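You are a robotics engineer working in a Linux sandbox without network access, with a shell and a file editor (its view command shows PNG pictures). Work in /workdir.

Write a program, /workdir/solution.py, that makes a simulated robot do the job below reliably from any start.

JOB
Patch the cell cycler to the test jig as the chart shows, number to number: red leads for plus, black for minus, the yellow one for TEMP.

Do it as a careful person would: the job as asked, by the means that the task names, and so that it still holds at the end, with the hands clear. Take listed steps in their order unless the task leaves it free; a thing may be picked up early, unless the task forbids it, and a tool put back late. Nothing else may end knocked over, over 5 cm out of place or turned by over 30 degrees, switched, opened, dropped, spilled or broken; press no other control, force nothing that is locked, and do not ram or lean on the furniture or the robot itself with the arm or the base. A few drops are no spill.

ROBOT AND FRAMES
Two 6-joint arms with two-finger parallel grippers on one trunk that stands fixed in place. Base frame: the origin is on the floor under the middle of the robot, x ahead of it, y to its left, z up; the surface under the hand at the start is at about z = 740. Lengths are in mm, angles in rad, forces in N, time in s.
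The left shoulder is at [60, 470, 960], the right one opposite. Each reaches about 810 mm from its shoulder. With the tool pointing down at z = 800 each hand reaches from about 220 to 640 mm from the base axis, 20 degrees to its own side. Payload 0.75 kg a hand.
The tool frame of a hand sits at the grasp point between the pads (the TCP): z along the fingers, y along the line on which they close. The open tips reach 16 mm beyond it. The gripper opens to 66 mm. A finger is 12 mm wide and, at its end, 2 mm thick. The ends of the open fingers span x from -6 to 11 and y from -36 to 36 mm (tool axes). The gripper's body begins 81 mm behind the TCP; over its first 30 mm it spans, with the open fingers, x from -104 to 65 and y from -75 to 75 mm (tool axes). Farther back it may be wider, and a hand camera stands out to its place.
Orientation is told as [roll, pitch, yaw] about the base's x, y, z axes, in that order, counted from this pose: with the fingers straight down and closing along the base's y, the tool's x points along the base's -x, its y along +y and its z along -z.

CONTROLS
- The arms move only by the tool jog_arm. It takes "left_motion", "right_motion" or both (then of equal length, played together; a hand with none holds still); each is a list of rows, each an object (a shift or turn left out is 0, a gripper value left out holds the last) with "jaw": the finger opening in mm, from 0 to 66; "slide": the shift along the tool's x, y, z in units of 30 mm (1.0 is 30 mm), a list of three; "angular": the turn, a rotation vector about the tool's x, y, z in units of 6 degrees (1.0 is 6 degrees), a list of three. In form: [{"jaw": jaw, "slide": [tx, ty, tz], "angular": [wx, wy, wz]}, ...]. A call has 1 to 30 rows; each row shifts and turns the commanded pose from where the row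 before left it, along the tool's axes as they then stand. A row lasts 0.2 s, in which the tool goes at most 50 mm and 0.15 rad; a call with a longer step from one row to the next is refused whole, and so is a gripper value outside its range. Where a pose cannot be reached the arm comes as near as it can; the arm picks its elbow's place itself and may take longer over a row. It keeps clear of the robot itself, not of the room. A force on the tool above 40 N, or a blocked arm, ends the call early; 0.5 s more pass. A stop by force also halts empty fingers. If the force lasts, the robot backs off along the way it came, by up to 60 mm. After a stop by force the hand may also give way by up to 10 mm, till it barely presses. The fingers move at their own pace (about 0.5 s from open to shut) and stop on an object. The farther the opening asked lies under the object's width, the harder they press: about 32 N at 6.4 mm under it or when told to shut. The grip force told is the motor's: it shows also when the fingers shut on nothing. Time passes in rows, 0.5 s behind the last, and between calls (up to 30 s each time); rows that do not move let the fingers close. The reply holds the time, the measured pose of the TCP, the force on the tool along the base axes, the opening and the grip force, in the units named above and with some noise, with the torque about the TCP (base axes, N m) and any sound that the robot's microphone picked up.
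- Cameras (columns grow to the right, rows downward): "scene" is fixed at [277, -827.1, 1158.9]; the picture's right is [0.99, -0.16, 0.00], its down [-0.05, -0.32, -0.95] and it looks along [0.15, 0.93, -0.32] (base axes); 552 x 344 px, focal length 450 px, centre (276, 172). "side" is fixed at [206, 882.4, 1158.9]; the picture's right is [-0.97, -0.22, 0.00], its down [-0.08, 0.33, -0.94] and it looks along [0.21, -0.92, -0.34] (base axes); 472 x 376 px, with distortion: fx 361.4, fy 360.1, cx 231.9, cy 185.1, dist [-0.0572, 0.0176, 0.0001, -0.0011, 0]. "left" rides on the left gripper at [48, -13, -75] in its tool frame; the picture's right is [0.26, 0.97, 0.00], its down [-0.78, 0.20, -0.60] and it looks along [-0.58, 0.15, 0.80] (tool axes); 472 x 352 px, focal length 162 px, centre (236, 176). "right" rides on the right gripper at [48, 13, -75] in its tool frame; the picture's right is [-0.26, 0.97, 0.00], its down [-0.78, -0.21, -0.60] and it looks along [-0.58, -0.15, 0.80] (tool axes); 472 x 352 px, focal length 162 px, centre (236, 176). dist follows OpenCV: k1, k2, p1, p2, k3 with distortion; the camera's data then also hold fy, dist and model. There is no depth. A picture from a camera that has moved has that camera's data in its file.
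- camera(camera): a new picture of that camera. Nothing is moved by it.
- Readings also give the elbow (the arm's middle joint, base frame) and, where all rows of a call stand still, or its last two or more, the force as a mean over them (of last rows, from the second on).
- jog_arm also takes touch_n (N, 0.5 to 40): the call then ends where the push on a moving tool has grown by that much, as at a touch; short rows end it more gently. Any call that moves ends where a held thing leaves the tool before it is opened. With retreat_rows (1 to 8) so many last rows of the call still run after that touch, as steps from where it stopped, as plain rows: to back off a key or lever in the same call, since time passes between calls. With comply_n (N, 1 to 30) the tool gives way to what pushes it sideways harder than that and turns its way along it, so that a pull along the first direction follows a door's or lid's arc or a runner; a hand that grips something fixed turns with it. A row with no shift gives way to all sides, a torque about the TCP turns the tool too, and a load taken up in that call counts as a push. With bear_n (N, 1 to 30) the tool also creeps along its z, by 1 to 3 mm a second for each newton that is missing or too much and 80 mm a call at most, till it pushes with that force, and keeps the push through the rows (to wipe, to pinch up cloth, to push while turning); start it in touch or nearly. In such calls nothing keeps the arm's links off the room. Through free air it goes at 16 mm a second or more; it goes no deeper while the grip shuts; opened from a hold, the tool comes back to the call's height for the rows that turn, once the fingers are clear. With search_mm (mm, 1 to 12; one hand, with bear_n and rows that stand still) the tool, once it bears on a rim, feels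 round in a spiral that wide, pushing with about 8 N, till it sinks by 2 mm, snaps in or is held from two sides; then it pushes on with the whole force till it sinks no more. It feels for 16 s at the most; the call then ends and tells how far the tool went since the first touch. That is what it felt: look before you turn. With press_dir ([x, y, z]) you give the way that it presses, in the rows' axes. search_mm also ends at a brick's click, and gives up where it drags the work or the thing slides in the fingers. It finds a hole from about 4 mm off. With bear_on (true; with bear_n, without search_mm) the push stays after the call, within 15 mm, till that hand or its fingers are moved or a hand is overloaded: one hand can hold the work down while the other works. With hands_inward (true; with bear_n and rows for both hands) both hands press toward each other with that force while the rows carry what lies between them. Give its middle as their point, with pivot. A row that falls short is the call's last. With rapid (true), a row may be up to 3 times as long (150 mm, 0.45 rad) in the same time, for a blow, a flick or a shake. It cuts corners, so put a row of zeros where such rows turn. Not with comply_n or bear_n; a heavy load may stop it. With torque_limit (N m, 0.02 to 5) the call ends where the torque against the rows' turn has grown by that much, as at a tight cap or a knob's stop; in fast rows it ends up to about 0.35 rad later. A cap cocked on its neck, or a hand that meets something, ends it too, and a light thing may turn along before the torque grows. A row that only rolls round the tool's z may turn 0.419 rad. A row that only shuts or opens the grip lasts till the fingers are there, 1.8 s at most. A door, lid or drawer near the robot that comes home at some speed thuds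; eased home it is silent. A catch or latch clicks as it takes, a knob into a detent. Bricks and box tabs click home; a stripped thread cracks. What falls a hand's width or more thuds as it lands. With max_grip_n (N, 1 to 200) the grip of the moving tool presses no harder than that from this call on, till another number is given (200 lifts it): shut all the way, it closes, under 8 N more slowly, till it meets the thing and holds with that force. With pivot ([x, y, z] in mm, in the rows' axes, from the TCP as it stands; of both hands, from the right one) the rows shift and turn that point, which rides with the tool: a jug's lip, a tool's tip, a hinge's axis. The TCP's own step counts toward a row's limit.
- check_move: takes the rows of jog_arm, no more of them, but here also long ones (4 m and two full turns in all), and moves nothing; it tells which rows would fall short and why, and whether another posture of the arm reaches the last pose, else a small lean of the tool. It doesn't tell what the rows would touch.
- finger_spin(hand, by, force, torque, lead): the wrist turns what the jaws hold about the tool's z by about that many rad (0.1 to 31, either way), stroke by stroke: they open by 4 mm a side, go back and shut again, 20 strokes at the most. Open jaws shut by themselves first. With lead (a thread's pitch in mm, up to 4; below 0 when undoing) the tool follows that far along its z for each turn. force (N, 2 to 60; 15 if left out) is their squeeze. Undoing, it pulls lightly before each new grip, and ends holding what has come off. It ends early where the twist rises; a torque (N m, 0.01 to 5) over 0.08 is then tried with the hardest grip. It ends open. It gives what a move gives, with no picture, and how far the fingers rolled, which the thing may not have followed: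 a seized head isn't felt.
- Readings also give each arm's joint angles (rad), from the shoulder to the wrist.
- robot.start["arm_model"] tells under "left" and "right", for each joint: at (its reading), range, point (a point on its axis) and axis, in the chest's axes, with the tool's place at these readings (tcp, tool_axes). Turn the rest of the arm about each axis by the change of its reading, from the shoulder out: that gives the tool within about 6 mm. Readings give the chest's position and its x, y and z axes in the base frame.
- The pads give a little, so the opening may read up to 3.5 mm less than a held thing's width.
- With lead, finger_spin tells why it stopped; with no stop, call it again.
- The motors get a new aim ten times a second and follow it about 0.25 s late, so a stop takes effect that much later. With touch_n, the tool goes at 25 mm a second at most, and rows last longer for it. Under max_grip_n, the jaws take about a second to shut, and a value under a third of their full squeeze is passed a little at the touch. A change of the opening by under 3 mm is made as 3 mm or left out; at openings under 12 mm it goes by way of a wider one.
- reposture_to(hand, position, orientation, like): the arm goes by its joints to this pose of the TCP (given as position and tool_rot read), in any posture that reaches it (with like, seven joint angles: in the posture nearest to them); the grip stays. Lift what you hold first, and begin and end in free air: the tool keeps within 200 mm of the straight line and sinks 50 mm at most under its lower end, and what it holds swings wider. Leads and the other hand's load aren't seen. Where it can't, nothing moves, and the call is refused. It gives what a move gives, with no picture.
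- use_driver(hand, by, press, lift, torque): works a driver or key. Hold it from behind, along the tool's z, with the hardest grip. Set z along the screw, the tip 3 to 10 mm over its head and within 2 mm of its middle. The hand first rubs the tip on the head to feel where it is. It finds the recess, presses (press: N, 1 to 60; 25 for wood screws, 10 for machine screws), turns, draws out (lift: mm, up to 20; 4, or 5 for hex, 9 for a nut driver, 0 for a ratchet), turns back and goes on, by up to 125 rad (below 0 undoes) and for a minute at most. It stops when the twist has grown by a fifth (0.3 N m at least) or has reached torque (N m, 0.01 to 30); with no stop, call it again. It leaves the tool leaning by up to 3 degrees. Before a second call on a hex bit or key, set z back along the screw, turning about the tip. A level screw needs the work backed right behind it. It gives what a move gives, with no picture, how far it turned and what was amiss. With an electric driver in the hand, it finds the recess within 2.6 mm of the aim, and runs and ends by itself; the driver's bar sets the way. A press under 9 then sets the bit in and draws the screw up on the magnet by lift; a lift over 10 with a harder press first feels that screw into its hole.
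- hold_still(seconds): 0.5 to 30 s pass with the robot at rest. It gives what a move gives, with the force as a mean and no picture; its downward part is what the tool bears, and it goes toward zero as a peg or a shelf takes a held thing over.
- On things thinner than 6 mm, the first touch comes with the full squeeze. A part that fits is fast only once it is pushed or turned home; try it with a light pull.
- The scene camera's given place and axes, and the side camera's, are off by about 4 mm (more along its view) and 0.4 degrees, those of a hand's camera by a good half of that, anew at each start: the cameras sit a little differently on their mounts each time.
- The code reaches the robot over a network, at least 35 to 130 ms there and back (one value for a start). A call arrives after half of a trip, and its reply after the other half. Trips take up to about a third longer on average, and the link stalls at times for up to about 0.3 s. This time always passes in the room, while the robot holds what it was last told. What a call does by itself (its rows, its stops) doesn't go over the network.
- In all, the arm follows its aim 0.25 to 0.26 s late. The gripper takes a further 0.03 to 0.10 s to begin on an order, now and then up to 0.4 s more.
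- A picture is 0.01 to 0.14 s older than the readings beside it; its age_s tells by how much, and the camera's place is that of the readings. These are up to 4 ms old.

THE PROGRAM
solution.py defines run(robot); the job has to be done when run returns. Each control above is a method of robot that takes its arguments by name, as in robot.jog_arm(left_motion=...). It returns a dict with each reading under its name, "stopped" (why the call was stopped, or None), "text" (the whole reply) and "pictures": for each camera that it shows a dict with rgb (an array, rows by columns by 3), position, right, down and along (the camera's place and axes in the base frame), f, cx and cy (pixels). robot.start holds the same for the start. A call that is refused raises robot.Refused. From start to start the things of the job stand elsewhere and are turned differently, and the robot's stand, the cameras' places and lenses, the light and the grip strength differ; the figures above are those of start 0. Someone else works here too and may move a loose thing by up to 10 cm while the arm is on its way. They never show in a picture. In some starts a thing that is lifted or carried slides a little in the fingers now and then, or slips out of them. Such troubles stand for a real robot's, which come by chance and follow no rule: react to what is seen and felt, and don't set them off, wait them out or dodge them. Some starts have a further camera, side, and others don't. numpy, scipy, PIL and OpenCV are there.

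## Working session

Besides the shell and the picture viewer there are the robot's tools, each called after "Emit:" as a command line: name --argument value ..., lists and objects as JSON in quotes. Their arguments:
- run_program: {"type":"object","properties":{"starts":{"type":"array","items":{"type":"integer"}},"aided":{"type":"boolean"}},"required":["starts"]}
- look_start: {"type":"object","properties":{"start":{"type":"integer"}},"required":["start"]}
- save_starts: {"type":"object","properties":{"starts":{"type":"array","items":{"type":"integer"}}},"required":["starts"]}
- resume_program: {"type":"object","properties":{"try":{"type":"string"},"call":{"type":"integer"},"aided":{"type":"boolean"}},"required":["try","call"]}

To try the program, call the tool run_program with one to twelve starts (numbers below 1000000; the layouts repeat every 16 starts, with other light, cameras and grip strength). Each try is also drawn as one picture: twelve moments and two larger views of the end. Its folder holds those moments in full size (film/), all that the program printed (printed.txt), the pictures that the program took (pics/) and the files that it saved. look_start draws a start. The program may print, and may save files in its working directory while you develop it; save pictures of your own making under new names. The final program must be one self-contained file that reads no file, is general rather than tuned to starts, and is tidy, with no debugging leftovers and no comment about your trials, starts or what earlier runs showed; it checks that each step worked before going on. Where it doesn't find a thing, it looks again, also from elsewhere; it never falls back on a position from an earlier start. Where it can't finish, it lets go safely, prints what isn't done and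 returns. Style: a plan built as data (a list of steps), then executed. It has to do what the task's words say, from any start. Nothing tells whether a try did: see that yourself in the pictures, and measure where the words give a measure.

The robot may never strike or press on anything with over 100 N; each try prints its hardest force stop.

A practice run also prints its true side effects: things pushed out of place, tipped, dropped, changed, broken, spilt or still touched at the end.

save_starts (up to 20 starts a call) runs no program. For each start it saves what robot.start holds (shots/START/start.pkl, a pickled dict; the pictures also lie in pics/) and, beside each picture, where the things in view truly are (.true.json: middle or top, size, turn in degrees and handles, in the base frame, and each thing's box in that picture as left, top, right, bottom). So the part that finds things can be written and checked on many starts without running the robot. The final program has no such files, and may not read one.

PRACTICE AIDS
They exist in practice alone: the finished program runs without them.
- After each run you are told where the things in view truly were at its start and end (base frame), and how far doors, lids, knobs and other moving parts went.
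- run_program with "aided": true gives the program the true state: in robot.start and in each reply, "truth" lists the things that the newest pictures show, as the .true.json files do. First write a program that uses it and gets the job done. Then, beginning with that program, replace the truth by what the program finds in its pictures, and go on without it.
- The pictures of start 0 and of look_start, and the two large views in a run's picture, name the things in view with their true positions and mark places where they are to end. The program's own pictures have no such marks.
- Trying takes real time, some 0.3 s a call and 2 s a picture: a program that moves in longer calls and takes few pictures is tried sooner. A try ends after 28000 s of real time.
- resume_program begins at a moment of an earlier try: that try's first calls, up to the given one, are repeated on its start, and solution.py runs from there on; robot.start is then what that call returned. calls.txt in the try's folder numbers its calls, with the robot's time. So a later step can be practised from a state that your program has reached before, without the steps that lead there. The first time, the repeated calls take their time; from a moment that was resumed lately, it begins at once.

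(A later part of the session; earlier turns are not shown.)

View /workdir/v/e0.png

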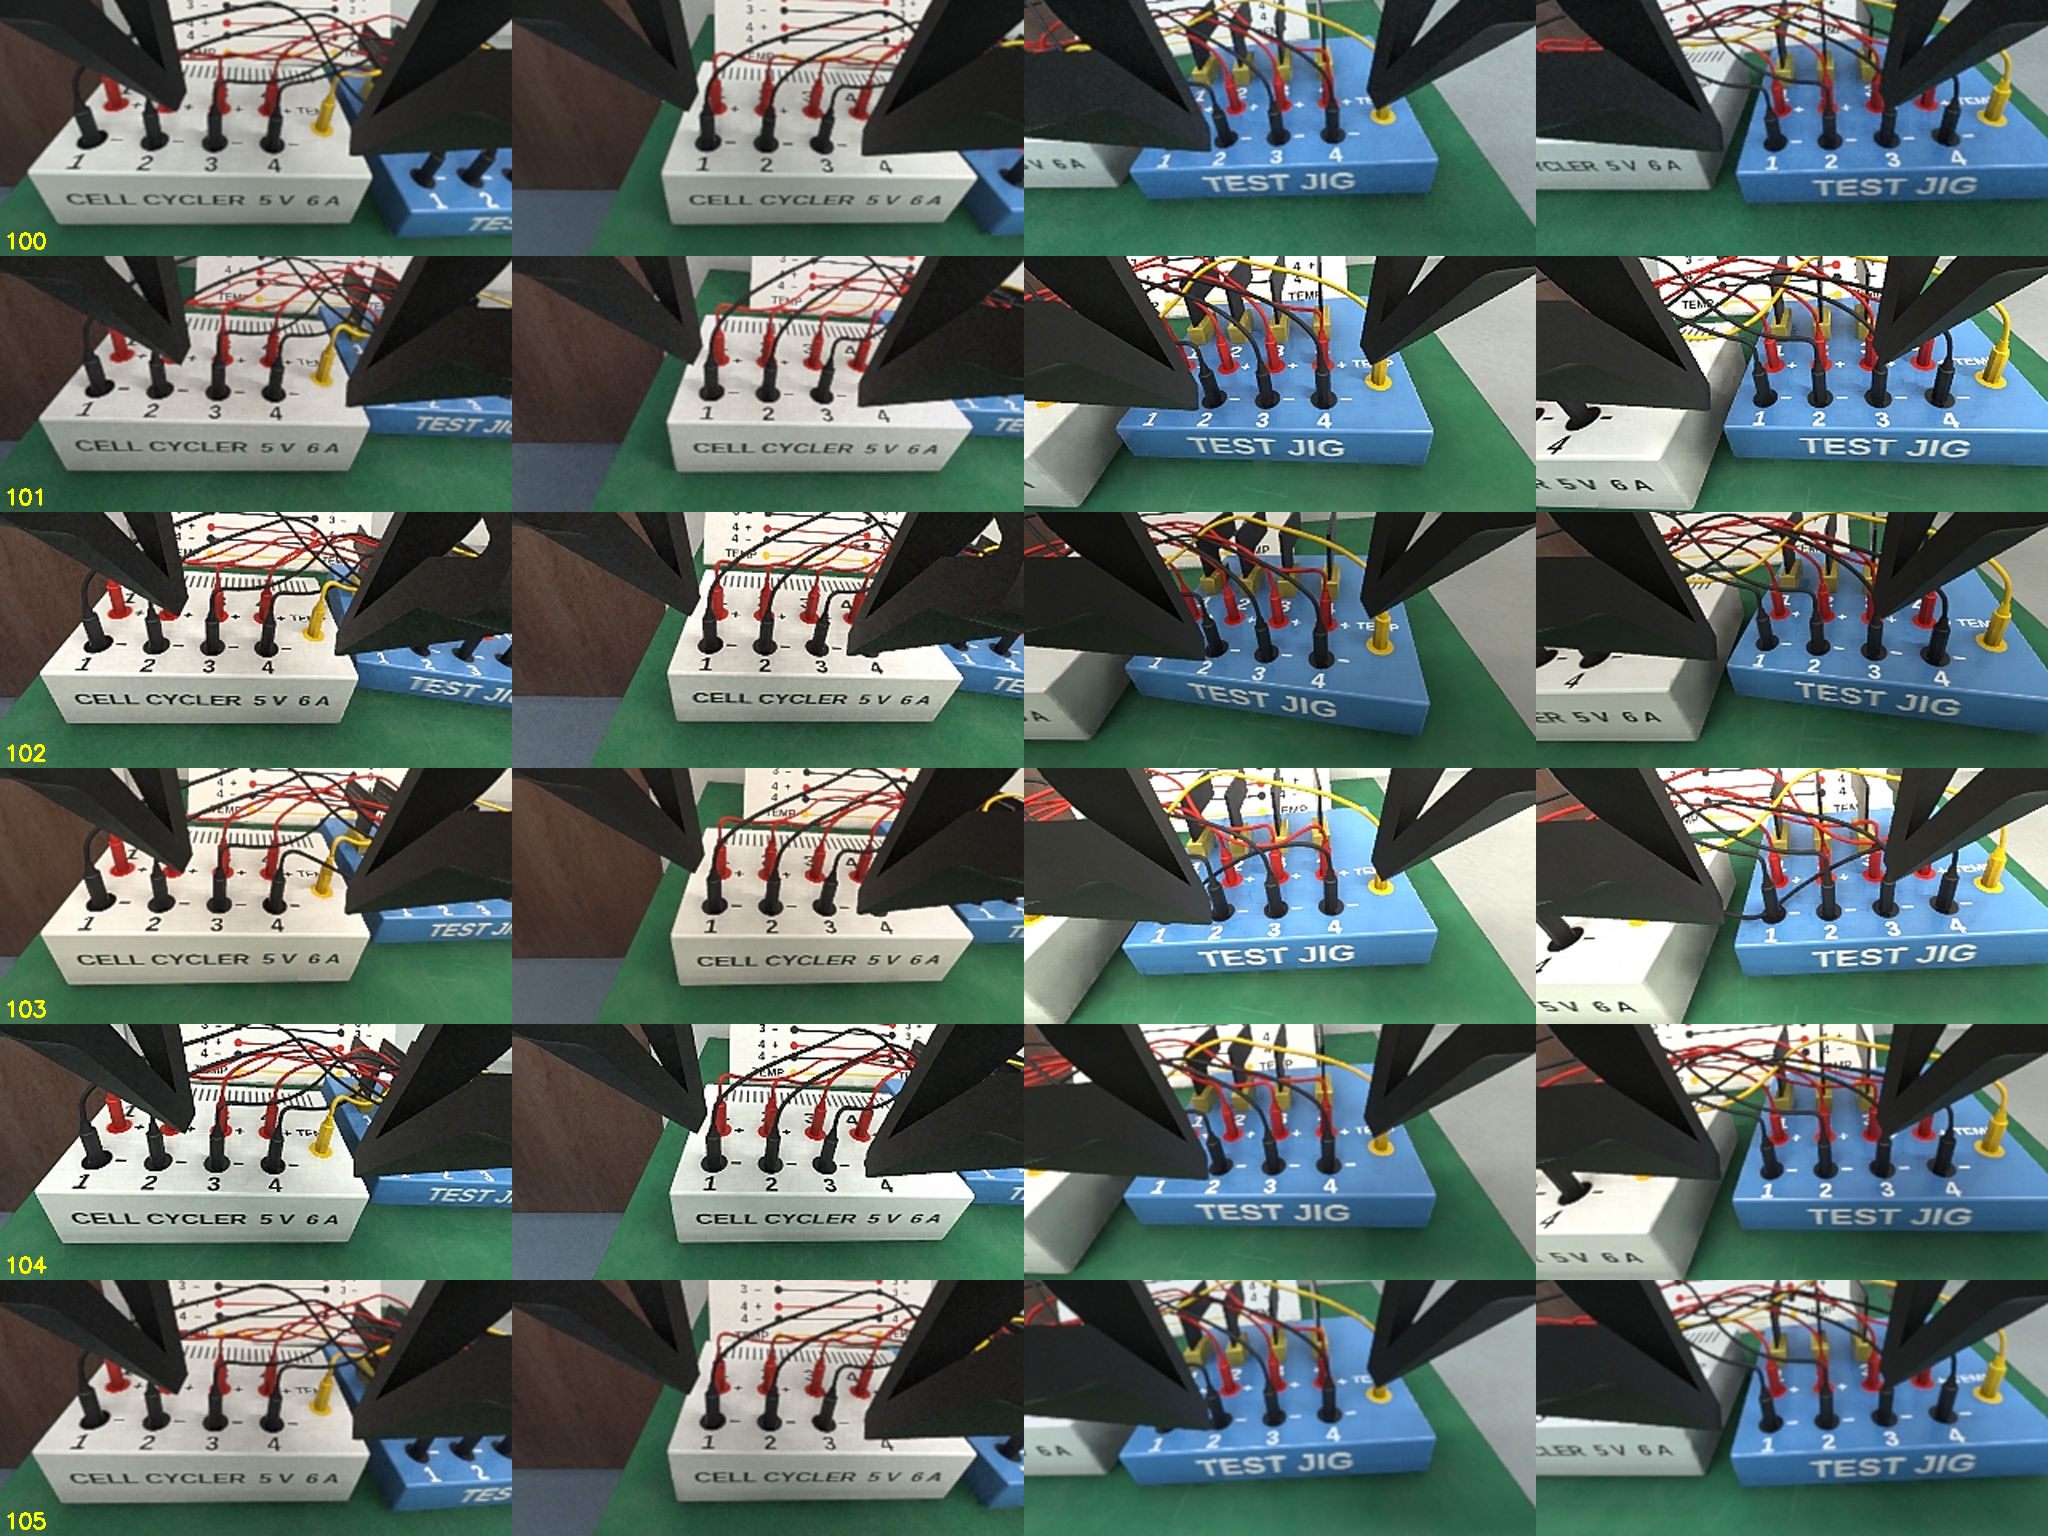

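View /workdir/v/e1.png

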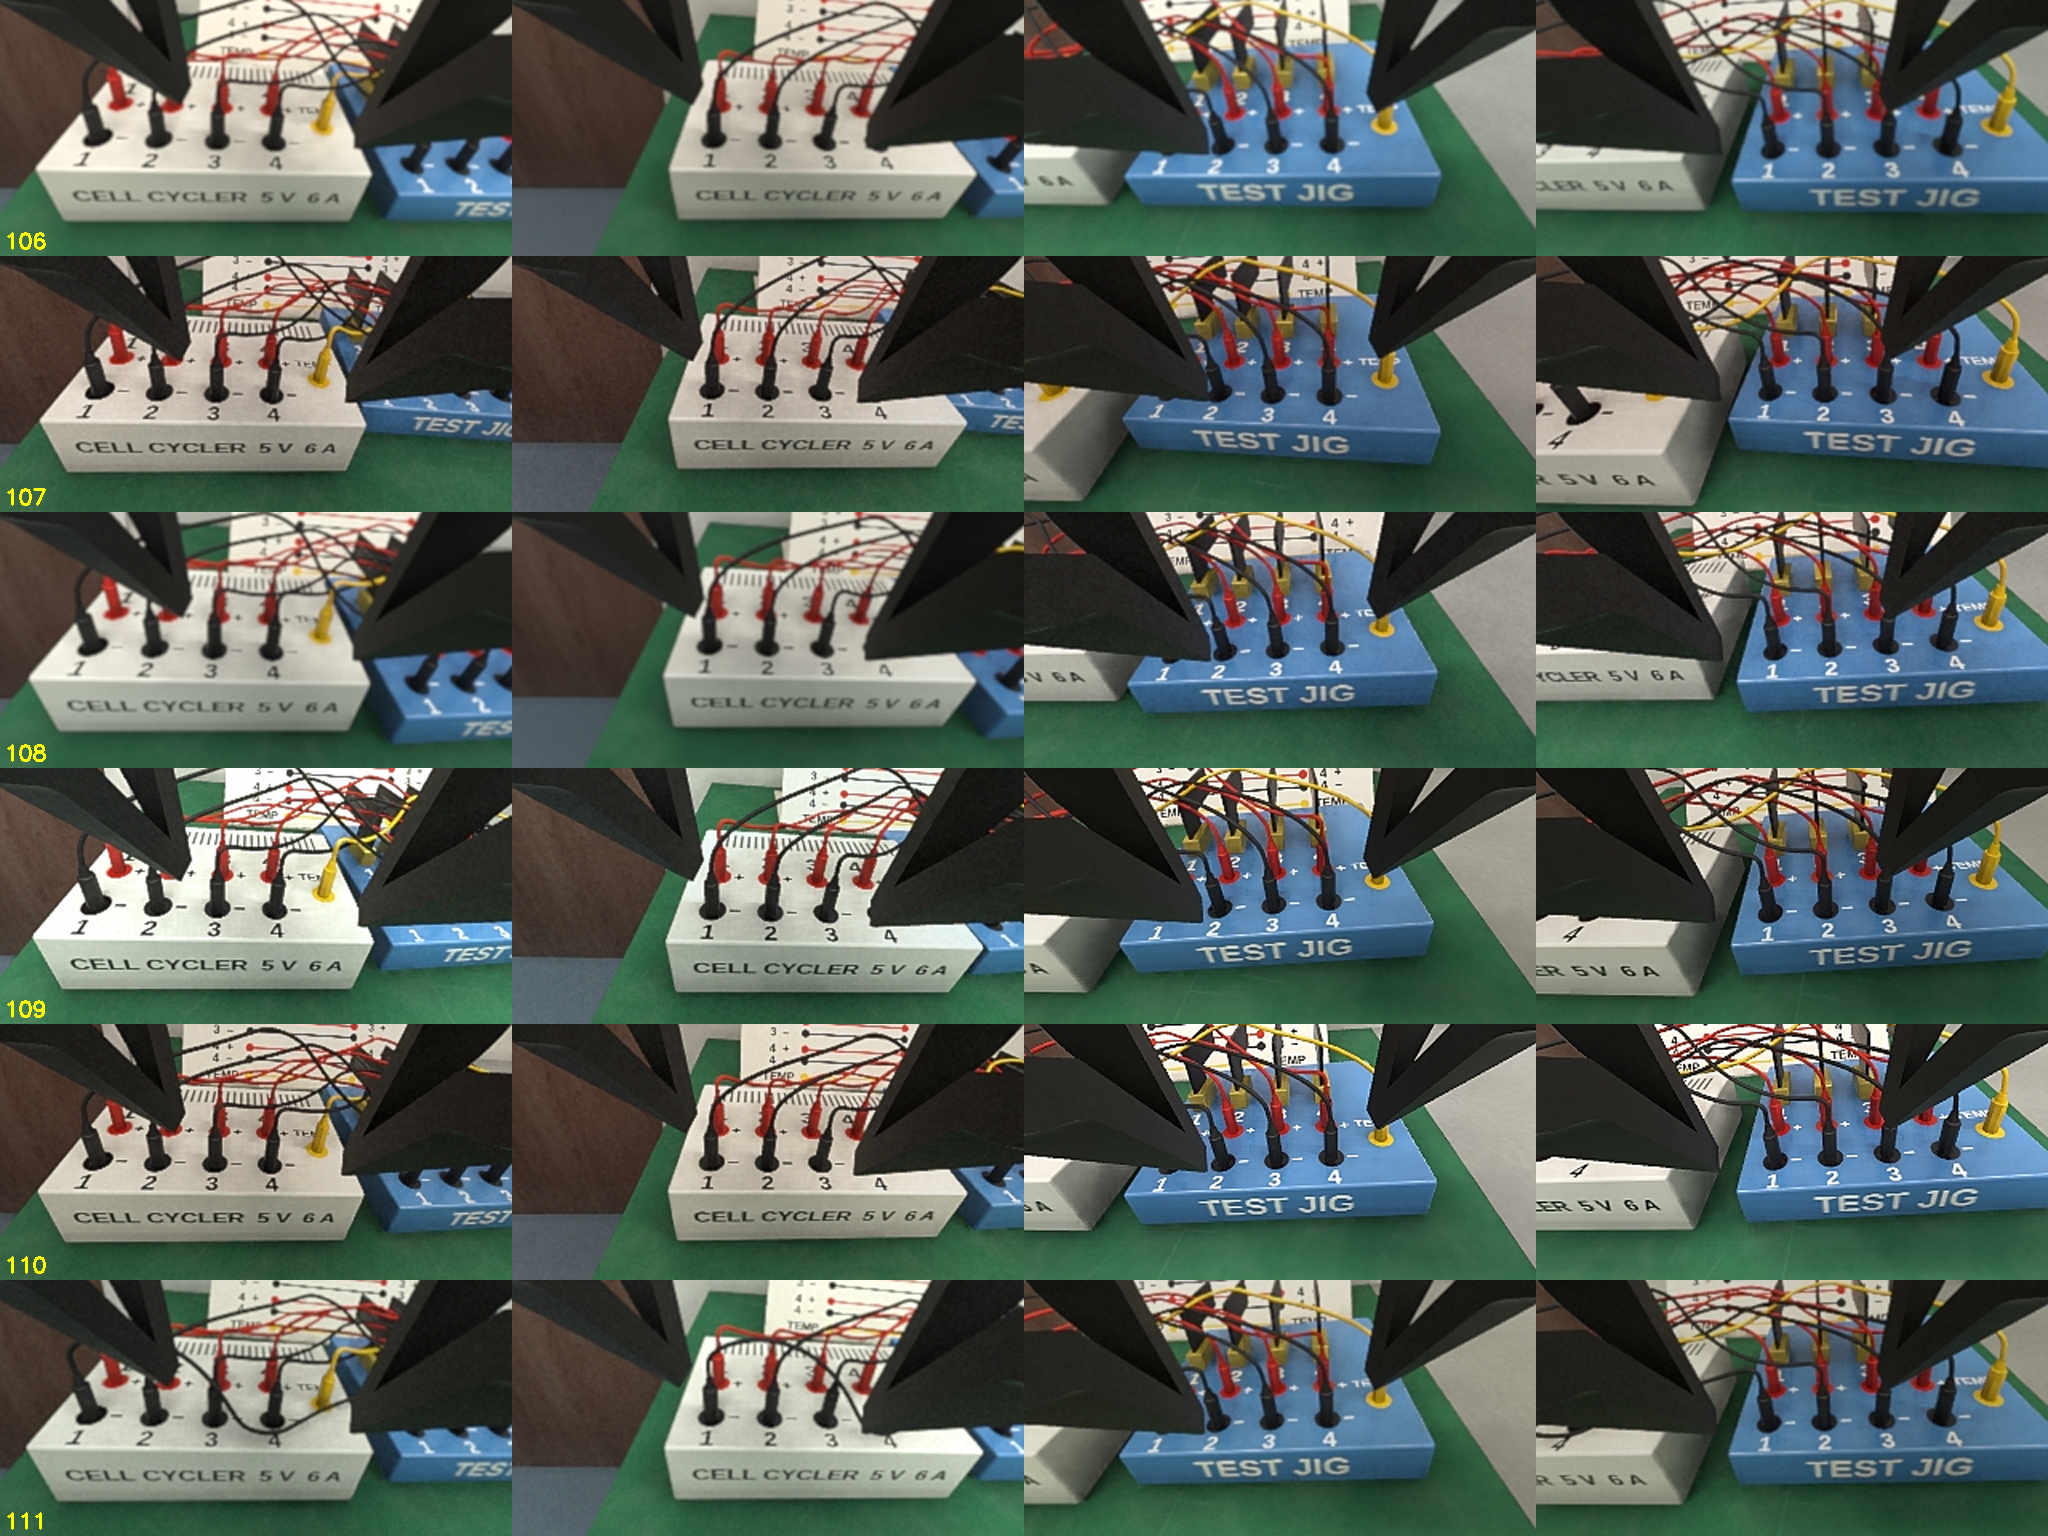

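View /workdir/v/e2.png

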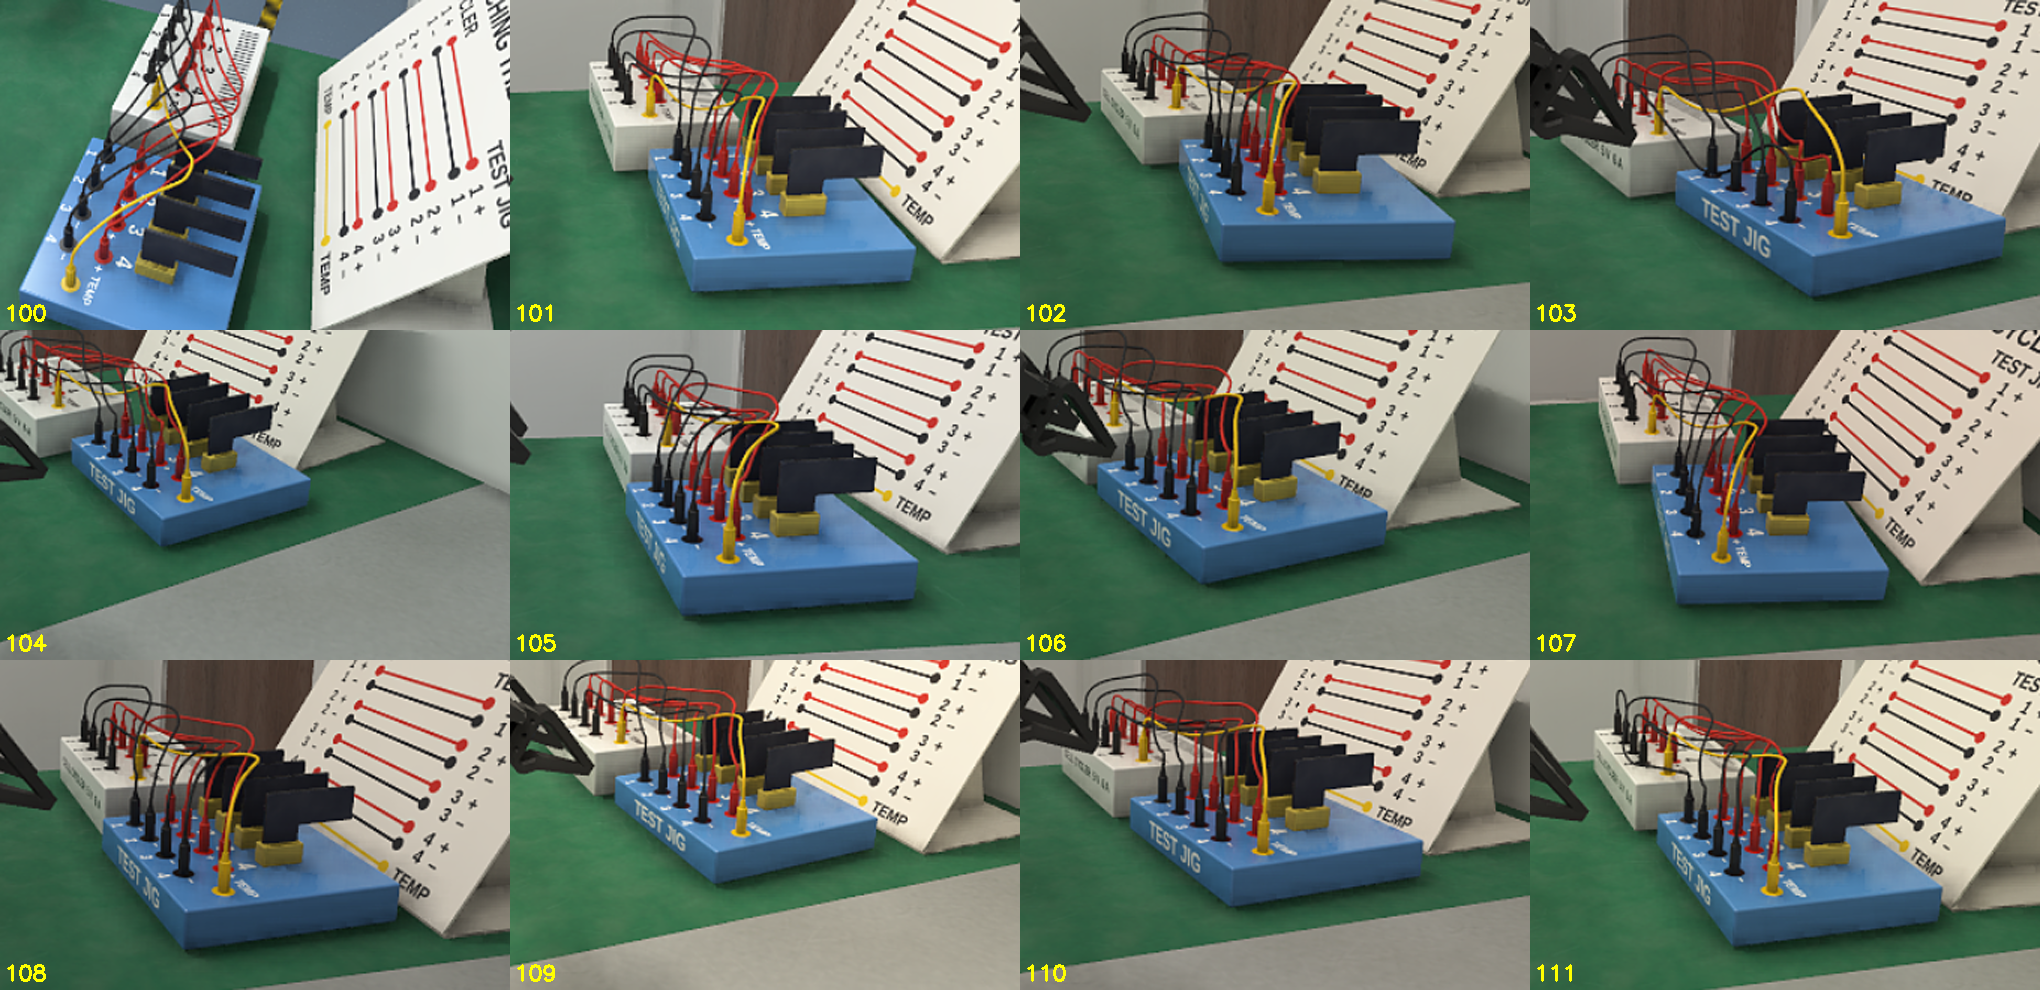

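Emit:
run_program --starts '[4000,4001,4002,4003,70000,70001,70002,70003,512007,512008,512013,512014]'

```text
start 4000: the program ran to its end; ended at 1292 s after 900 calls; force stops 0; side effects: none; picture: runs/038_start4000/film.png
truly, at the start (base frame, mm): red lead middle [297.0, 329.0, 742.0]; red plug middle [412.0, 335.0, 746.0], turned 85.0 degrees; red plug middle [409.0, 302.0, 746.0], turned 85.0 degrees; black lead middle [304.0, 254.0, 742.0]; black plug middle [418.0, 265.0, 746.0], turned 88.0 degrees; black plug middle [417.0, 232.0, 746.0], turned 88.0 degrees; red lead middle [312.0, 187.0, 742.0]; red plug middle [425.0, 200.0, 746.0], turned 88.0 degrees; red plug middle [425.0, 167.0, 746.0], turned 88.0 degrees; black lead middle [284.0, 102.0, 742.0]; black plug middle [397.0, 129.0, 746.0], turned 97.0 degrees; black plug middle [397.0, 96.0, 746.0], turned 90.0 degrees; yellow lead middle [296.0, 57.0, 743.0]; yellow plug middle [407.0, 63.0, 746.0], turned 82.0 degrees; yellow plug middle [411.0, 29.0, 746.0], turned 84.0 degrees; red lead middle [312.0, -16.0, 742.0]
truly, at the end (base frame, mm): red lead middle [587.0, 61.0, 853.0]; red plug middle [582.0, -85.0, 794.0], turned -56.0 degrees; red plug middle [527.0, 198.0, 819.0], turned -82.0 degrees; black lead middle [546.0, 58.0, 851.0]; black plug middle [540.0, -87.0, 794.0], turned -42.0 degrees; black plug middle [486.0, 193.0, 819.0], turned -101.0 degrees; red lead middle [584.0, 109.0, 850.0]; red plug middle [581.0, -39.0, 794.0], turned -47.0 degrees; red plug middle [521.0, 243.0, 819.0], turned -79.0 degrees; black lead middle [550.0, 12.0, 852.0]; black plug middle [542.0, -133.0, 794.0], turned -39.0 degrees; black plug middle [491.0, 147.0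, 819.0], turned -103.0 degrees; yellow lead middle [571.0, -33.0, 854.0]; yellow plug middle [563.0, -178.0, 794.0], turned -41.0 degrees; yellow plug middle [517.0, 104.0, 819.0], turned -107.0 degrees; red lead middle [580.0, 155.0, 847.0]
1-: a plug does not go home
1-: an arm did not follow its path
All nine leads are plugged in.

start 4001: the program ran to its end; ended at 1004 s after 622 calls; force stops 0; side effects: none; picture: runs/038_start4001/film.png
truly, at the start (base frame, mm): red lead middle [312.0, 314.0, 742.0]; red plug middle [425.0, 330.0, 746.0], turned 90.0 degrees; red plug middle [425.0, 298.0, 746.0], turned 90.0 degrees; black lead middle [321.0, 259.0, 742.0]; black plug middle [436.0, 264.0, 746.0], turned 84.0 degrees; black plug middle [432.0, 231.0, 746.0], turned 84.0 degrees; red lead middle [273.0, 190.0, 742.0]; red plug middle [387.0, 198.0, 746.0], turned 86.0 degrees; red plug middle [385.0, 165.0, 746.0], turned 86.0 degrees; black lead middle [320.0, 120.0, 742.0]; black plug middle [434.0, 130.0, 746.0], turned 86.0 degrees; black plug middle [432.0, 97.0, 746.0], turned 86.0 degrees; yellow lead middle [291.0, 42.0, 742.0]; yellow plug middle [404.0, 61.0, 746.0], turned 91.0 degrees; yellow plug middle [405.0, 28.0, 746.0], turned 91.0 degrees; red lead middle [299.0, -20.0, 742.0]
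truly, at the end (base frame, mm): red lead middle [593.0, 46.0, 853.0]; red plug middle [562.0, -93.0, 794.0], turned -53.0 degrees; red plug middle [552.0, 185.0, 819.0], turned -92.0 degrees; black lead middle [549.0, 46.0, 858.0]; black plug middle [520.0, -91.0, 794.0], turned -61.0 degrees; black plug middle [510.0, 185.0, 819.0], turned -90.0 degrees; red lead middle [596.0, 93.0, 850.0]; red plug middle [565.0, -47.0, 794.0], turned -46.0 degrees; red plug middle [552.0, 231.0, 819.0], turned -87.0 degrees; black lead middle [546.0, -1.0, 857.0]; black plug middle [518.0, -136.0, 795.0], turned -53.0 degrees; black plug middle [510.0, 139.0, 819.0], turned -97.0 degrees; yellow lead middle [567.0, -47.0, 857.0]; yellow plug middle [535.0, -183.0, 794.0], turned -39.0 degrees; yellow plug middle [530.0, 93.0, 819.0], turned -116.0 degrees; red lead middle [597.0, 141.0, 844.0]
All nine leads are plugged in.

start 4002: the program ran to its end; ended at 953 s after 620 calls; force stops 0; side effects: none; picture: runs/038_start4002/film.png
truly, at the start (base frame, mm): red lead middle [318.0, 293.0, 742.0]; red plug middle [427.0, 329.0, 746.0], turned 100.0 degrees; red plug middle [433.0, 296.0, 746.0], turned 100.0 degrees; black lead middle [321.0, 242.0, 742.0]; black plug middle [434.0, 260.0, 746.0], turned 91.0 degrees; black plug middle [435.0, 227.0, 746.0], turned 91.0 degrees; red lead middle [297.0, 183.0, 742.0]; red plug middle [411.0, 197.0, 746.0], turned 89.0 degrees; red plug middle [410.0, 164.0, 746.0], turned 89.0 degrees; black lead middle [307.0, 108.0, 742.0]; black plug middle [419.0, 131.0, 746.0], turned 93.0 degrees; black plug middle [421.0, 98.0, 746.0], turned 93.0 degrees; yellow lead middle [290.0, 37.0, 742.0];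 yellow plug middle [401.0, 65.0, 746.0], turned 96.0 degrees; yellow plug middle [404.0, 32.0, 746.0], turned 96.0 degrees; red lead middle [312.0, -16.0, 742.0]
truly, at the end (base frame, mm): red lead middle [589.0, 46.0, 852.0]; red plug middle [550.0, -90.0, 794.0], turned -50.0 degrees; red plug middle [552.0, 185.0, 819.0], turned -89.0 degrees; black lead middle [544.0, 44.0, 854.0]; black plug middle [508.0, -93.0, 794.0], turned -53.0 degrees; black plug middle [510.0, 185.0, 819.0], turned -93.0 degrees; red lead middle [588.0, 93.0, 846.0]; red plug middle [547.0, -44.0, 794.0], turned -41.0 degrees; red plug middle [552.0, 231.0, 819.0], turned -89.0 degrees; black lead middle [546.0, -1.0, 855.0]; black plug middle [512.0, -139.0, 794.0], turned -47.0 degrees; black plug middle [510.0, 139.0, 819.0], turned -94.0 degrees; yellow lead middle [569.0, -47.0, 858.0]; yellow plug middle [535.0, -183.0, 794.0], turned -47.0 degrees; yellow plug middle [530.0, 93.0, 819.0], turned -100.0 degrees; red lead middle [586.0, 140.0, 841.0]
All nine leads are plugged in.

start 4003: the program ran to its end; ended at 1067 s after 626 calls; force stops 0; side effects: none; picture: runs/038_start4003/film.png
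truly, at the start (base frame, mm): red lead middle [284.0, 322.0, 742.0]; red plug middle [398.0, 333.0, 746.0], turned 87.0 degrees; red plug middle [396.0, 300.0, 746.0], turned 87.0 degrees; black lead middle [282.0, 248.0, 742.0]; black plug middle [395.0, 269.0, 746.0], turned 92.0 degrees; black plug middle [396.0, 236.0, 746.0], turned 92.0 degrees; red lead middle [314.0, 188.0, 742.0]; red plug middle [428.0, 207.0, 746.0], turned 91.0 degrees; red plug middle [428.0, 174.0, 746.0], turned 91.0 degrees; black lead middle [308.0, 89.0, 744.0]; black plug middle [416.0, 135.0, 746.0], turned 106.0 degrees; black plug middle [418.0, 104.0, 746.0], turned 100.0 degrees; yellow lead middle [270.0, 40.0, 743.0]; yellow plug middle [379.0, 63.0, 746.0], turned 97.0 degrees; yellow plug middle [387.0, 31.0, 746.0], turned 90.0 degrees; red lead middle [268.0, -27.0, 742.0]
truly, at the end (base frame, mm): red lead middle [606.0, 56.0, 855.0]; red plug middle [578.0, -76.0, 794.0], turned -50.0 degrees; red plug middle [552.0, 185.0, 819.0], turned -91.0 degrees; black lead middle [563.0, 56.0, 857.0]; black plug middle [536.0, -75.0, 794.0], turned -48.0 degrees; black plug middle [510.0, 185.0, 819.0], turned -92.0 degrees; red lead middle [608.0, 104.0, 849.0]; red plug middle [579.0, -30.0, 794.0], turned -47.0 degrees; red plug middle [552.0, 231.0, 819.0], turned -88.0 degrees; black lead middle [562.0, 10.0, 856.0]; black plug middle [535.0, -121.0, 794.0], turned -41.0 degrees; black plug middle [510.0, 139.0, 819.0], turned -109.0 degrees; yellow lead middle [580.0, -38.0, 859.0]; yellow plug middle [554.0, -167.0, 794.0], turned -52.0 degrees; yellow plug middle [530.0, 93.0, 819.0], turned -100.0 degrees; red lead middle [609.0, 151.0, 845.0]
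All nine leads are plugged in.

start 70000: the program ran to its end; ended at 1028 s after 647 calls; force stops 0; side effects: none; picture: runs/038_start70000/film.png
truly, at the start (base frame, mm): red lead middle [297.0, 329.0, 742.0]; red plug middle [412.0, 335.0, 746.0], turned 85.0 degrees; red plug middle [409.0, 302.0, 746.0], turned 85.0 degrees; black lead middle [304.0, 254.0, 742.0]; black plug middle [418.0, 265.0, 746.0], turned 88.0 degrees; black plug middle [417.0, 232.0, 746.0], turned 88.0 degrees; red lead middle [312.0, 187.0, 742.0]; red plug middle [425.0, 200.0, 746.0], turned 88.0 degrees; red plug middle [425.0, 167.0, 746.0], turned 88.0 degrees; black lead middle [284.0, 102.0, 742.0]; black plug middle [397.0, 129.0, 746.0], turned 97.0 degrees; black plug middle [397.0, 96.0, 746.0], turned 90.0 degrees; yellow lead middle [296.0, 57.0, 743.0]; yellow plug middle [407.0, 63.0, 746.0], turned 82.0 degrees; yellow plug middle [411.0, 29.0, 746.0], turned 84.0 degrees; red lead middle [312.0, -16.0, 742.0]
truly, at the end (base frame, mm): red lead middle [605.0, 52.0, 854.0]; red plug middle [582.0, -85.0, 794.0], turned -52.0 degrees; red plug middle [552.0, 185.0, 819.0], turned -90.0 degrees; black lead middle [561.0, 51.0, 855.0]; black plug middle [540.0, -87.0, 794.0], turned -50.0 degrees; black plug middle [510.0, 185.0, 819.0], turned -93.0 degrees; red lead middle [606.0, 99.0, 849.0]; red plug middle [581.0, -39.0, 794.0], turned -49.0 degrees; red plug middle [552.0, 231.0, 819.0], turned -86.0 degrees; black lead middle [562.0, 5.0, 855.0]; black plug middle [542.0, -133.0, 794.0], turned -49.0 degrees; black plug middle [510.0, 139.0, 819.0], turned -100.0 degrees; yellow lead middle [581.0, -41.0, 857.0]; yellow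 plug middle [564.0, -178.0, 794.0], turned -39.0 degrees; yellow plug middle [530.0, 93.0, 819.0], turned -113.0 degrees; red lead middle [605.0, 147.0, 844.0]
All nine leads are plugged in.

start 70001: the program ran to its end; ended at 995 s after 624 calls; force stops 0; side effects: none; picture: runs/038_start70001/film.png
truly, at the start (base frame, mm): red lead middle [312.0, 314.0, 742.0]; red plug middle [425.0, 330.0, 746.0], turned 90.0 degrees; red plug middle [425.0, 298.0, 746.0], turned 90.0 degrees; black lead middle [321.0, 259.0, 742.0]; black plug middle [436.0, 264.0, 746.0], turned 84.0 degrees; black plug middle [432.0, 231.0, 746.0], turned 84.0 degrees; red lead middle [273.0, 190.0, 742.0]; red plug middle [387.0, 198.0, 746.0], turned 86.0 degrees; red plug middle [385.0, 165.0, 746.0], turned 86.0 degrees; black lead middle [320.0, 120.0, 742.0]; black plug middle [434.0, 130.0, 746.0], turned 86.0 degrees; black plug middle [432.0, 97.0, 746.0], turned 86.0 degrees; yellow lead middle [291.0, 42.0, 742.0]; yellow plug middle [404.0, 61.0, 746.0], turned 91.0 degrees; yellow plug middle [405.0, 28.0, 746.0], turned 91.0 degrees; red lead middle [299.0, -20.0, 742.0]
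truly, at the end (base frame, mm): red lead middle [593.0, 46.0, 853.0]; red plug middle [562.0, -93.0, 794.0], turned -53.0 degrees; red plug middle [552.0, 185.0, 819.0], turned -92.0 degrees; black lead middle [551.0, 47.0, 854.0]; black plug middle [520.0, -91.0, 794.0], turned -48.0 degrees; black plug middle [510.0, 185.0, 819.0], turned -97.0 degrees; red lead middle [596.0, 93.0, 850.0]; red plug middle [565.0, -47.0, 794.0], turned -49.0 degrees; red plug middle [552.0, 231.0, 819.0], turned -85.0 degrees; black lead middle [550.0, 0.0, 855.0]; black plug middle [518.0, -137.0, 794.0], turned -51.0 degrees; black plug middle [510.0, 139.0, 819.0], turned -98.0 degrees; yellow lead middle [568.0, -47.0, 857.0]; yellow plug middle [535.0, -184.0, 794.0], turned -50.0 degrees; yellow plug middle [530.0, 93.0, 819.0], turned -101.0 degrees; red lead middle [597.0, 141.0, 844.0]
All nine leads are plugged in.

start 70002: the program ran to its end; ended at 1093 s after 716 calls; force stops 0; side effects: none; picture: runs/038_start70002/film.png
truly, at the start (base frame, mm): red lead middle [318.0, 293.0, 742.0]; red plug middle [427.0, 329.0, 746.0], turned 100.0 degrees; red plug middle [433.0, 296.0, 746.0], turned 100.0 degrees; black lead middle [321.0, 242.0, 742.0]; black plug middle [434.0, 260.0, 746.0], turned 91.0 degrees; black plug middle [435.0, 227.0, 746.0], turned 91.0 degrees; red lead middle [297.0, 183.0, 742.0]; red plug middle [411.0, 197.0, 746.0], turned 89.0 degrees; red plug middle [410.0, 164.0, 746.0], turned 89.0 degrees; black lead middle [307.0, 108.0, 742.0]; black plug middle [419.0, 131.0, 746.0], turned 93.0 degrees; black plug middle [421.0, 98.0, 746.0], turned 93.0 degrees; yellow lead middle [290.0, 37.0, 742.0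]; yellow plug middle [401.0, 65.0, 746.0], turned 96.0 degrees; yellow plug middle [404.0, 32.0, 746.0], turned 96.0 degrees; red lead middle [312.0, -16.0, 742.0]
truly, at the end (base frame, mm): red lead middle [583.0, 43.0, 852.0]; red plug middle [542.0, -95.0, 794.0], turned -49.0 degrees; red plug middle [552.0, 185.0, 819.0], turned -94.0 degrees; black lead middle [537.0, 41.0, 854.0]; black plug middle [500.0, -99.0, 794.0], turned -46.0 degrees; black plug middle [510.0, 185.0, 819.0], turned -91.0 degrees; red lead middle [582.0, 89.0, 846.0]; red plug middle [539.0, -50.0, 794.0], turned -43.0 degrees; red plug middle [552.0, 231.0, 819.0], turned -96.0 degrees; black lead middle [539.0, -5.0, 856.0]; black plug middle [504.0, -145.0, 794.0], turned -45.0 degrees; black plug middle [510.0, 139.0, 819.0], turned -98.0 degrees; yellow lead middle [562.0, -51.0, 858.0]; yellow plug middle [528.0, -189.0, 794.0], turned -50.0 degrees; yellow plug middle [530.0, 93.0, 819.0], turned -101.0 degrees; red lead middle [579.0, 137.0, 840.0]
All nine leads are plugged in.

start 70003: the program ran to its end; ended at 1035 s after 655 calls; force stops 0; side effects: none; picture: runs/038_start70003/film.png
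truly, at the start (base frame, mm): red lead middle [284.0, 322.0, 742.0]; red plug middle [398.0, 332.0, 746.0], turned 87.0 degrees; red plug middle [397.0, 299.0, 746.0], turned 87.0 degrees; black lead middle [282.0, 248.0, 742.0]; black plug middle [395.0, 269.0, 746.0], turned 92.0 degrees; black plug middle [396.0, 236.0, 746.0], turned 92.0 degrees; red lead middle [314.0, 188.0, 742.0]; red plug middle [428.0, 206.0, 746.0], turned 91.0 degrees; red plug middle [428.0, 174.0, 746.0], turned 91.0 degrees; black lead middle [308.0, 89.0, 744.0]; black plug middle [416.0, 135.0, 746.0], turned 106.0 degrees; black plug middle [418.0, 103.0, 746.0], turned 100.0 degrees; yellow lead middle [270.0, 39.0, 743.0]; yellow plug middle [379.0, 63.0, 746.0], turned 97.0 degrees; yellow plug middle [387.0, 31.0, 746.0], turned 90.0 degrees; red lead middle [268.0, -27.0, 742.0]
truly, at the end (base frame, mm): red lead middle [606.0, 56.0, 854.0]; red plug middle [578.0, -76.0, 794.0], turned -50.0 degrees; red plug middle [552.0, 185.0, 819.0], turned -91.0 degrees; black lead middle [563.0, 56.0, 855.0]; black plug middle [536.0, -75.0, 794.0], turned -46.0 degrees; black plug middle [510.0, 185.0, 819.0], turned -93.0 degrees; red lead middle [608.0, 103.0, 850.0]; red plug middle [579.0, -30.0, 794.0], turned -49.0 degrees; red plug middle [552.0, 231.0, 819.0], turned -86.0 degrees; black lead middle [563.0, 10.0, 856.0]; black plug middle [535.0, -121.0, 794.0], turned -46.0 degrees; black plug middle [510.0, 139.0, 819.0], turned -99.0 degrees; yellow lead middle [582.0, -38.0, 859.0]; yellow plug middle [553.0, -167.0, 794.0], turned -52.0 degrees; yellow plug middle [530.0, 93.0, 819.0], turned -100.0 degrees; red lead middle [609.0, 151.0, 844.0]
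All nine leads are plugged in.

start 512007: the program ran to its end; ended at 1031 s after 646 calls; force stops 0; side effects: none; picture: runs/038_start512007/film.png
truly, at the start (base frame, mm): red lead middle [291.0, 320.0, 742.0]; red plug middle [406.0, 328.0, 746.0], turned 85.0 degrees; red plug middle [403.0, 295.0, 746.0], turned 85.0 degrees; black lead middle [312.0, 248.0, 742.0]; black plug middle [425.0, 264.0, 746.0], turned 90.0 degrees; black plug middle [425.0, 232.0, 746.0], turned 90.0 degrees; red lead middle [307.0, 183.0, 742.0]; red plug middle [420.0, 200.0, 746.0], turned 90.0 degrees; red plug middle [420.0, 167.0, 746.0], turned 90.0 degrees; black lead middle [308.0, 114.0, 743.0]; black plug middle [418.0, 136.0, 746.0], turned 89.0 degrees; black plug middle [424.0, 102.0, 746.0], turned 93.0 degrees; yellow lead middle [261.0, 95.0, 743.0]; yellow plug middle [370.0, 59.0, 746.0], turned 68.0 degrees; yellow plug middle [356.0, 31.0, 746.0], turned 64.0 degrees; red lead middle [350.0, -20.0, 742.0]
truly, at the end (base frame, mm): red lead middle [611.0, 100.0, 852.0]; red plug middle [597.0, -41.0, 794.0], turned -58.0 degrees; red plug middle [552.0, 231.0, 819.0], turned -83.0 degrees; black lead middle [566.0, 51.0, 861.0]; black plug middle [556.0, -87.0, 794.0], turned -52.0 degrees; black plug middle [510.0, 185.0, 819.0], turned -90.0 degrees; red lead middle [612.0, 146.0, 850.0]; red plug middle [596.0, 5.0, 794.0], turned -49.0 degrees; red plug middle [552.0, 277.0, 819.0], turned -79.0 degrees; black lead middle [546.0, 5.0, 825.0]; black plug middle [557.0, -133.0, 794.0], turned 57.0 degrees; black plug middle [510.0, 139.0, 819.0], turned 82.0 degrees; yellow lead middle [588.0, -40.0, 856.0]; yellow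 plug middle [578.0, -179.0, 794.0], turned -54.0 degrees; yellow plug middle [530.0, 93.0, 819.0], turned -100.0 degrees; red lead middle [608.0, 54.0, 853.0]
1-: a plug has shifted in the fingers
All nine leads are plugged in.

start 512008: the program ran to its end; ended at 1095 s after 691 calls; force stops 0; side effects: none; picture: runs/038_start512008/film.png
truly, at the start (base frame, mm): red lead middle [301.0, 338.0, 742.0]; red plug middle [415.0, 330.0, 746.0], turned 78.0 degrees; red plug middle [409.0, 298.0, 746.0], turned 78.0 degrees; black lead middle [312.0, 248.0, 742.0]; black plug middle [425.0, 264.0, 746.0], turned 90.0 degrees; black plug middle [425.0, 232.0, 746.0], turned 90.0 degrees; red lead middle [276.0, 200.0, 742.0]; red plug middle [391.0, 199.0, 746.0], turned 81.0 degrees; red plug middle [386.0, 167.0, 746.0], turned 81.0 degrees; black lead middle [296.0, 105.0, 742.0]; black plug middle [408.0, 130.0, 746.0], turned 94.0 degrees; black plug middle [411.0, 97.0, 746.0], turned 94.0 degrees; yellow lead middle [297.0, 54.0, 742.0]; yellow plug middle [411.0, 66.0, 746.0], turned 88.0 degrees; yellow plug middle [410.0, 34.0, 746.0], turned 88.0 degrees; red lead middle [272.0, -27.0, 742.0]
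truly, at the end (base frame, mm): red lead middle [608.0, 98.0, 853.0]; red plug middle [590.0, -44.0, 794.0], turned -51.0 degrees; red plug middle [552.0, 231.0, 819.0], turned -87.0 degrees; black lead middle [563.0, 50.0, 854.0]; black plug middle [547.0, -89.0, 794.0], turned -47.0 degrees; black plug middle [510.0, 185.0, 819.0], turned -105.0 degrees; red lead middle [608.0, 144.0, 850.0]; red plug middle [591.0, 2.0, 794.0], turned -45.0 degrees; red plug middle [552.0, 277.0, 819.0], turned -80.0 degrees; black lead middle [563.0, 5.0, 853.0]; black plug middle [547.0, -135.0, 794.0], turned -36.0 degrees; black plug middle [510.0, 139.0, 819.0], turned -109.0 degrees; yellow lead middle [581.0, -42.0, 855.0]; yellow plug middle [566.0, -181.0, 794.0], turned -53.0 degrees; yellow plug middle [530.0, 93.0, 819.0], turned -98.0 degrees; red lead middle [607.0, 52.0, 853.0]
1+: another lead lies against the plug
All nine leads are plugged in.

start 512013: the program ran to its end; ended at 1032 s after 640 calls; force stops 0; side effects: none; picture: runs/038_start512013/film.png
truly, at the start (base frame, mm): red lead middle [280.0, 319.0, 742.0]; red plug middle [394.0, 333.0, 746.0], turned 89.0 degrees; red plug middle [393.0, 300.0, 746.0], turned 89.0 degrees; black lead middle [313.0, 246.0, 742.0]; black plug middle [426.0, 261.0, 746.0], turned 89.0 degrees; black plug middle [426.0, 228.0, 746.0], turned 89.0 degrees; red lead middle [280.0, 167.0, 742.0]; red plug middle [391.0, 196.0, 746.0], turned 97.0 degrees; red plug middle [394.0, 163.0, 746.0], turned 97.0 degrees; black lead middle [301.0, 117.0, 742.0]; black plug middle [416.0, 128.0, 746.0], turned 87.0 degrees; black plug middle [414.0, 95.0, 746.0], turned 87.0 degrees;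 yellow lead middle [291.0, 56.0, 742.0]; yellow plug middle [405.0, 63.0, 746.0], turned 85.0 degrees; yellow plug middle [403.0, 30.0, 746.0], turned 85.0 degrees; red lead middle [279.0, -24.0, 742.0]
truly, at the end (base frame, mm): red lead middle [604.0, 54.0, 852.0]; red plug middle [576.0, -81.0, 794.0], turned -46.0 degrees; red plug middle [552.0, 185.0, 819.0], turned -101.0 degrees; black lead middle [559.0, 51.0, 858.0]; black plug middle [534.0, -84.0, 795.0], turned -49.0 degrees; black plug middle [510.0, 185.0, 819.0], turned -90.0 degrees; red lead middle [604.0, 101.0, 848.0]; red plug middle [573.0, -35.0, 794.0], turned -44.0 degrees; red plug middle [552.0, 231.0, 819.0], turned -86.0 degrees; black lead middle [561.0, 6.0, 855.0]; black plug middle [537.0, -129.0, 794.0], turned -32.0 degrees; black plug middle [510.0, 139.0, 819.0], turned -111.0 degrees; yellow lead middle [583.0, -39.0, 857.0]; yellow plug middle [560.0, -174.0, 794.0], turned -46.0 degrees; yellow plug middle [530.0, 93.0, 819.0], turned -100.0 degrees; red lead middle [602.0, 148.0, 841.0]
All nine leads are plugged in.

start 512014: the program ran to its end; ended at 1025 s after 644 calls; force stops 0; side effects: none; picture: runs/038_start512014/film.png
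truly, at the start (base frame, mm): red lead middle [296.0, 323.0, 742.0]; red plug middle [410.0, 335.0, 746.0], turned 88.0 degrees; red plug middle [408.0, 302.0, 746.0], turned 88.0 degrees; black lead middle [294.0, 262.0, 742.0]; black plug middle [408.0, 270.0, 746.0], turned 86.0 degrees; black plug middle [406.0, 237.0, 746.0], turned 86.0 degrees; red lead middle [323.0, 183.0, 742.0]; red plug middle [437.0, 197.0, 746.0], turned 89.0 degrees; red plug middle [436.0, 164.0, 746.0], turned 89.0 degrees; black lead middle [286.0, 126.0, 742.0]; black plug middle [400.0, 132.0, 746.0], turned 85.0 degrees; black plug middle [397.0, 99.0, 746.0], turned 85.0 degrees; yellow lead middle [279.0, 41.0, 742.0]; yellow plug middle [390.0, 68.0, 746.0], turned 95.0 degrees; yellow plug middle [394.0, 35.0, 746.0], turned 95.0 degrees; red lead middle [302.0, -12.0, 742.0]
truly, at the end (base frame, mm): red lead middle [593.0, 46.0, 853.0]; red plug middle [563.0, -93.0, 794.0], turned -51.0 degrees; red plug middle [552.0, 185.0, 819.0], turned -94.0 degrees; black lead middle [548.0, -2.0, 856.0]; black plug middle [523.0, -141.0, 794.0], turned -52.0 degrees; black plug middle [510.0, 139.0, 819.0], turned -97.0 degrees; red lead middle [594.0, 93.0, 849.0]; red plug middle [561.0, -47.0, 794.0], turned -50.0 degrees; red plug middle [552.0, 231.0, 819.0], turned -85.0 degrees; black lead middle [549.0, 46.0, 854.0]; black plug middle [521.0, -95.0, 794.0], turned -27.0 degrees; black plug middle [510.0, 185.0, 820.0], turned -96.0 degrees; yellow lead middle [572.0, -47.0, 858.0]; yellow plug middle [546.0, -185.0, 794.0], turned -54.0 degrees; yellow plug middle [530.0, 93.0, 819.0], turned -101.0 degrees; red lead middle [593.0, 141.0, 843.0]
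All nine leads are plugged in.
```

```bash
cd /workdir/runs/038_start4000 && ls pics | grep png | awk -F_ '$1+0>=640' | sort -n | xargs; grep -v -E "^[0-9]+ [0-9.]+ s (jog_arm|camera)$" calls.txt | tail -22
```

```text
641_left.png 644_left.png 648_left.png 649_right.png 658_right.png 666_left.png 670_left.png 674_left.png 678_left.png 682_left.png 686_left.png 689_left.png 692_left.png 697_left.png 702_left.png 706_left.png 710_left.png 714_left.png 718_left.png 722_left.png 725_left.png 728_left.png 732_left.png 736_left.png 740_left.png 744_left.png 748_left.png 760_left.png 766_right.png 768_right.png 770_right.png 782_left.png 784_left.png 786_left.png 788_left.png 794_left.png 795_right.png 798_left.png 803_left.png 806_left.png 807_right.png 815_right.png 819_right.png 824_left.png 827_left.png 831_left.png 835_left.png 838_left.png 842_left.png 845_left.png 869_left.png 870_right.png 873_left.png 878_left.png 879_right.png 887_right.png 896_left.png 900_left.png 904_left.png 908_left.png 912_left.png 916_left.png 919_left.png 922_left.png 934_left.png 939_left.png 949_left.png 951_left.png 954_right.png 956_right.png
1 0.8 s reposture_to
3 3.9 s reposture_to
793 1167.4 s reposture_to
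794 1168.3 s reposture_to
799 1173.7 s reposture_to
800 1174.5 s reposture_to
803 1177.6 s reposture_to
804 1178.5 s reposture_to
808 1182.4 s reposture_to
809 1183.3 s reposture_to
```

```bash
cd /workdir && cat > crop.py <<'E'
import sys, glob, cv2, numpy as np, os
d, hand, a, b = sys.argv[1], sys.argv[2], int(sys.argv[3]), int(sys.argv[4])
x0, x1, y0, y1, s, cols = (eval(sys.argv[5]) if len(sys.argv) > 5 else (175, 295, 150, 280, 2, 8))
fs = sorted((int(os.path.basename(f).split('_')[0]), f) for f in glob.glob(f'runs/{d}/pics/*_{hand}.png'))
ims = []
for n, f in fs:
    if a <= n <= b:
        im = cv2.resize(cv2.imread(f)[::-1, ::-1][y0:y1, x0:x1], None, fx=s, fy=s, interpolation=cv2.INTER_CUBIC)
        im = (255 * (im / 255.) ** .6).astype(np.uint8)
        cv2.putText(im, str(n), (2, 14), 0, .5, (0, 255, 255), 1)
        ims.append(im)
ims += [ims[0] * 0] * (-len(ims) % cols)
cv2.imwrite('v/m.png', np.vstack([np.hstack(ims[k:k + cols]) for k in range(0, len(ims), cols)]))
E
python crop.py 038_start4000 left 641 939 "(175,295,150,280,1.8,9)"
```

```text
(no output)
```

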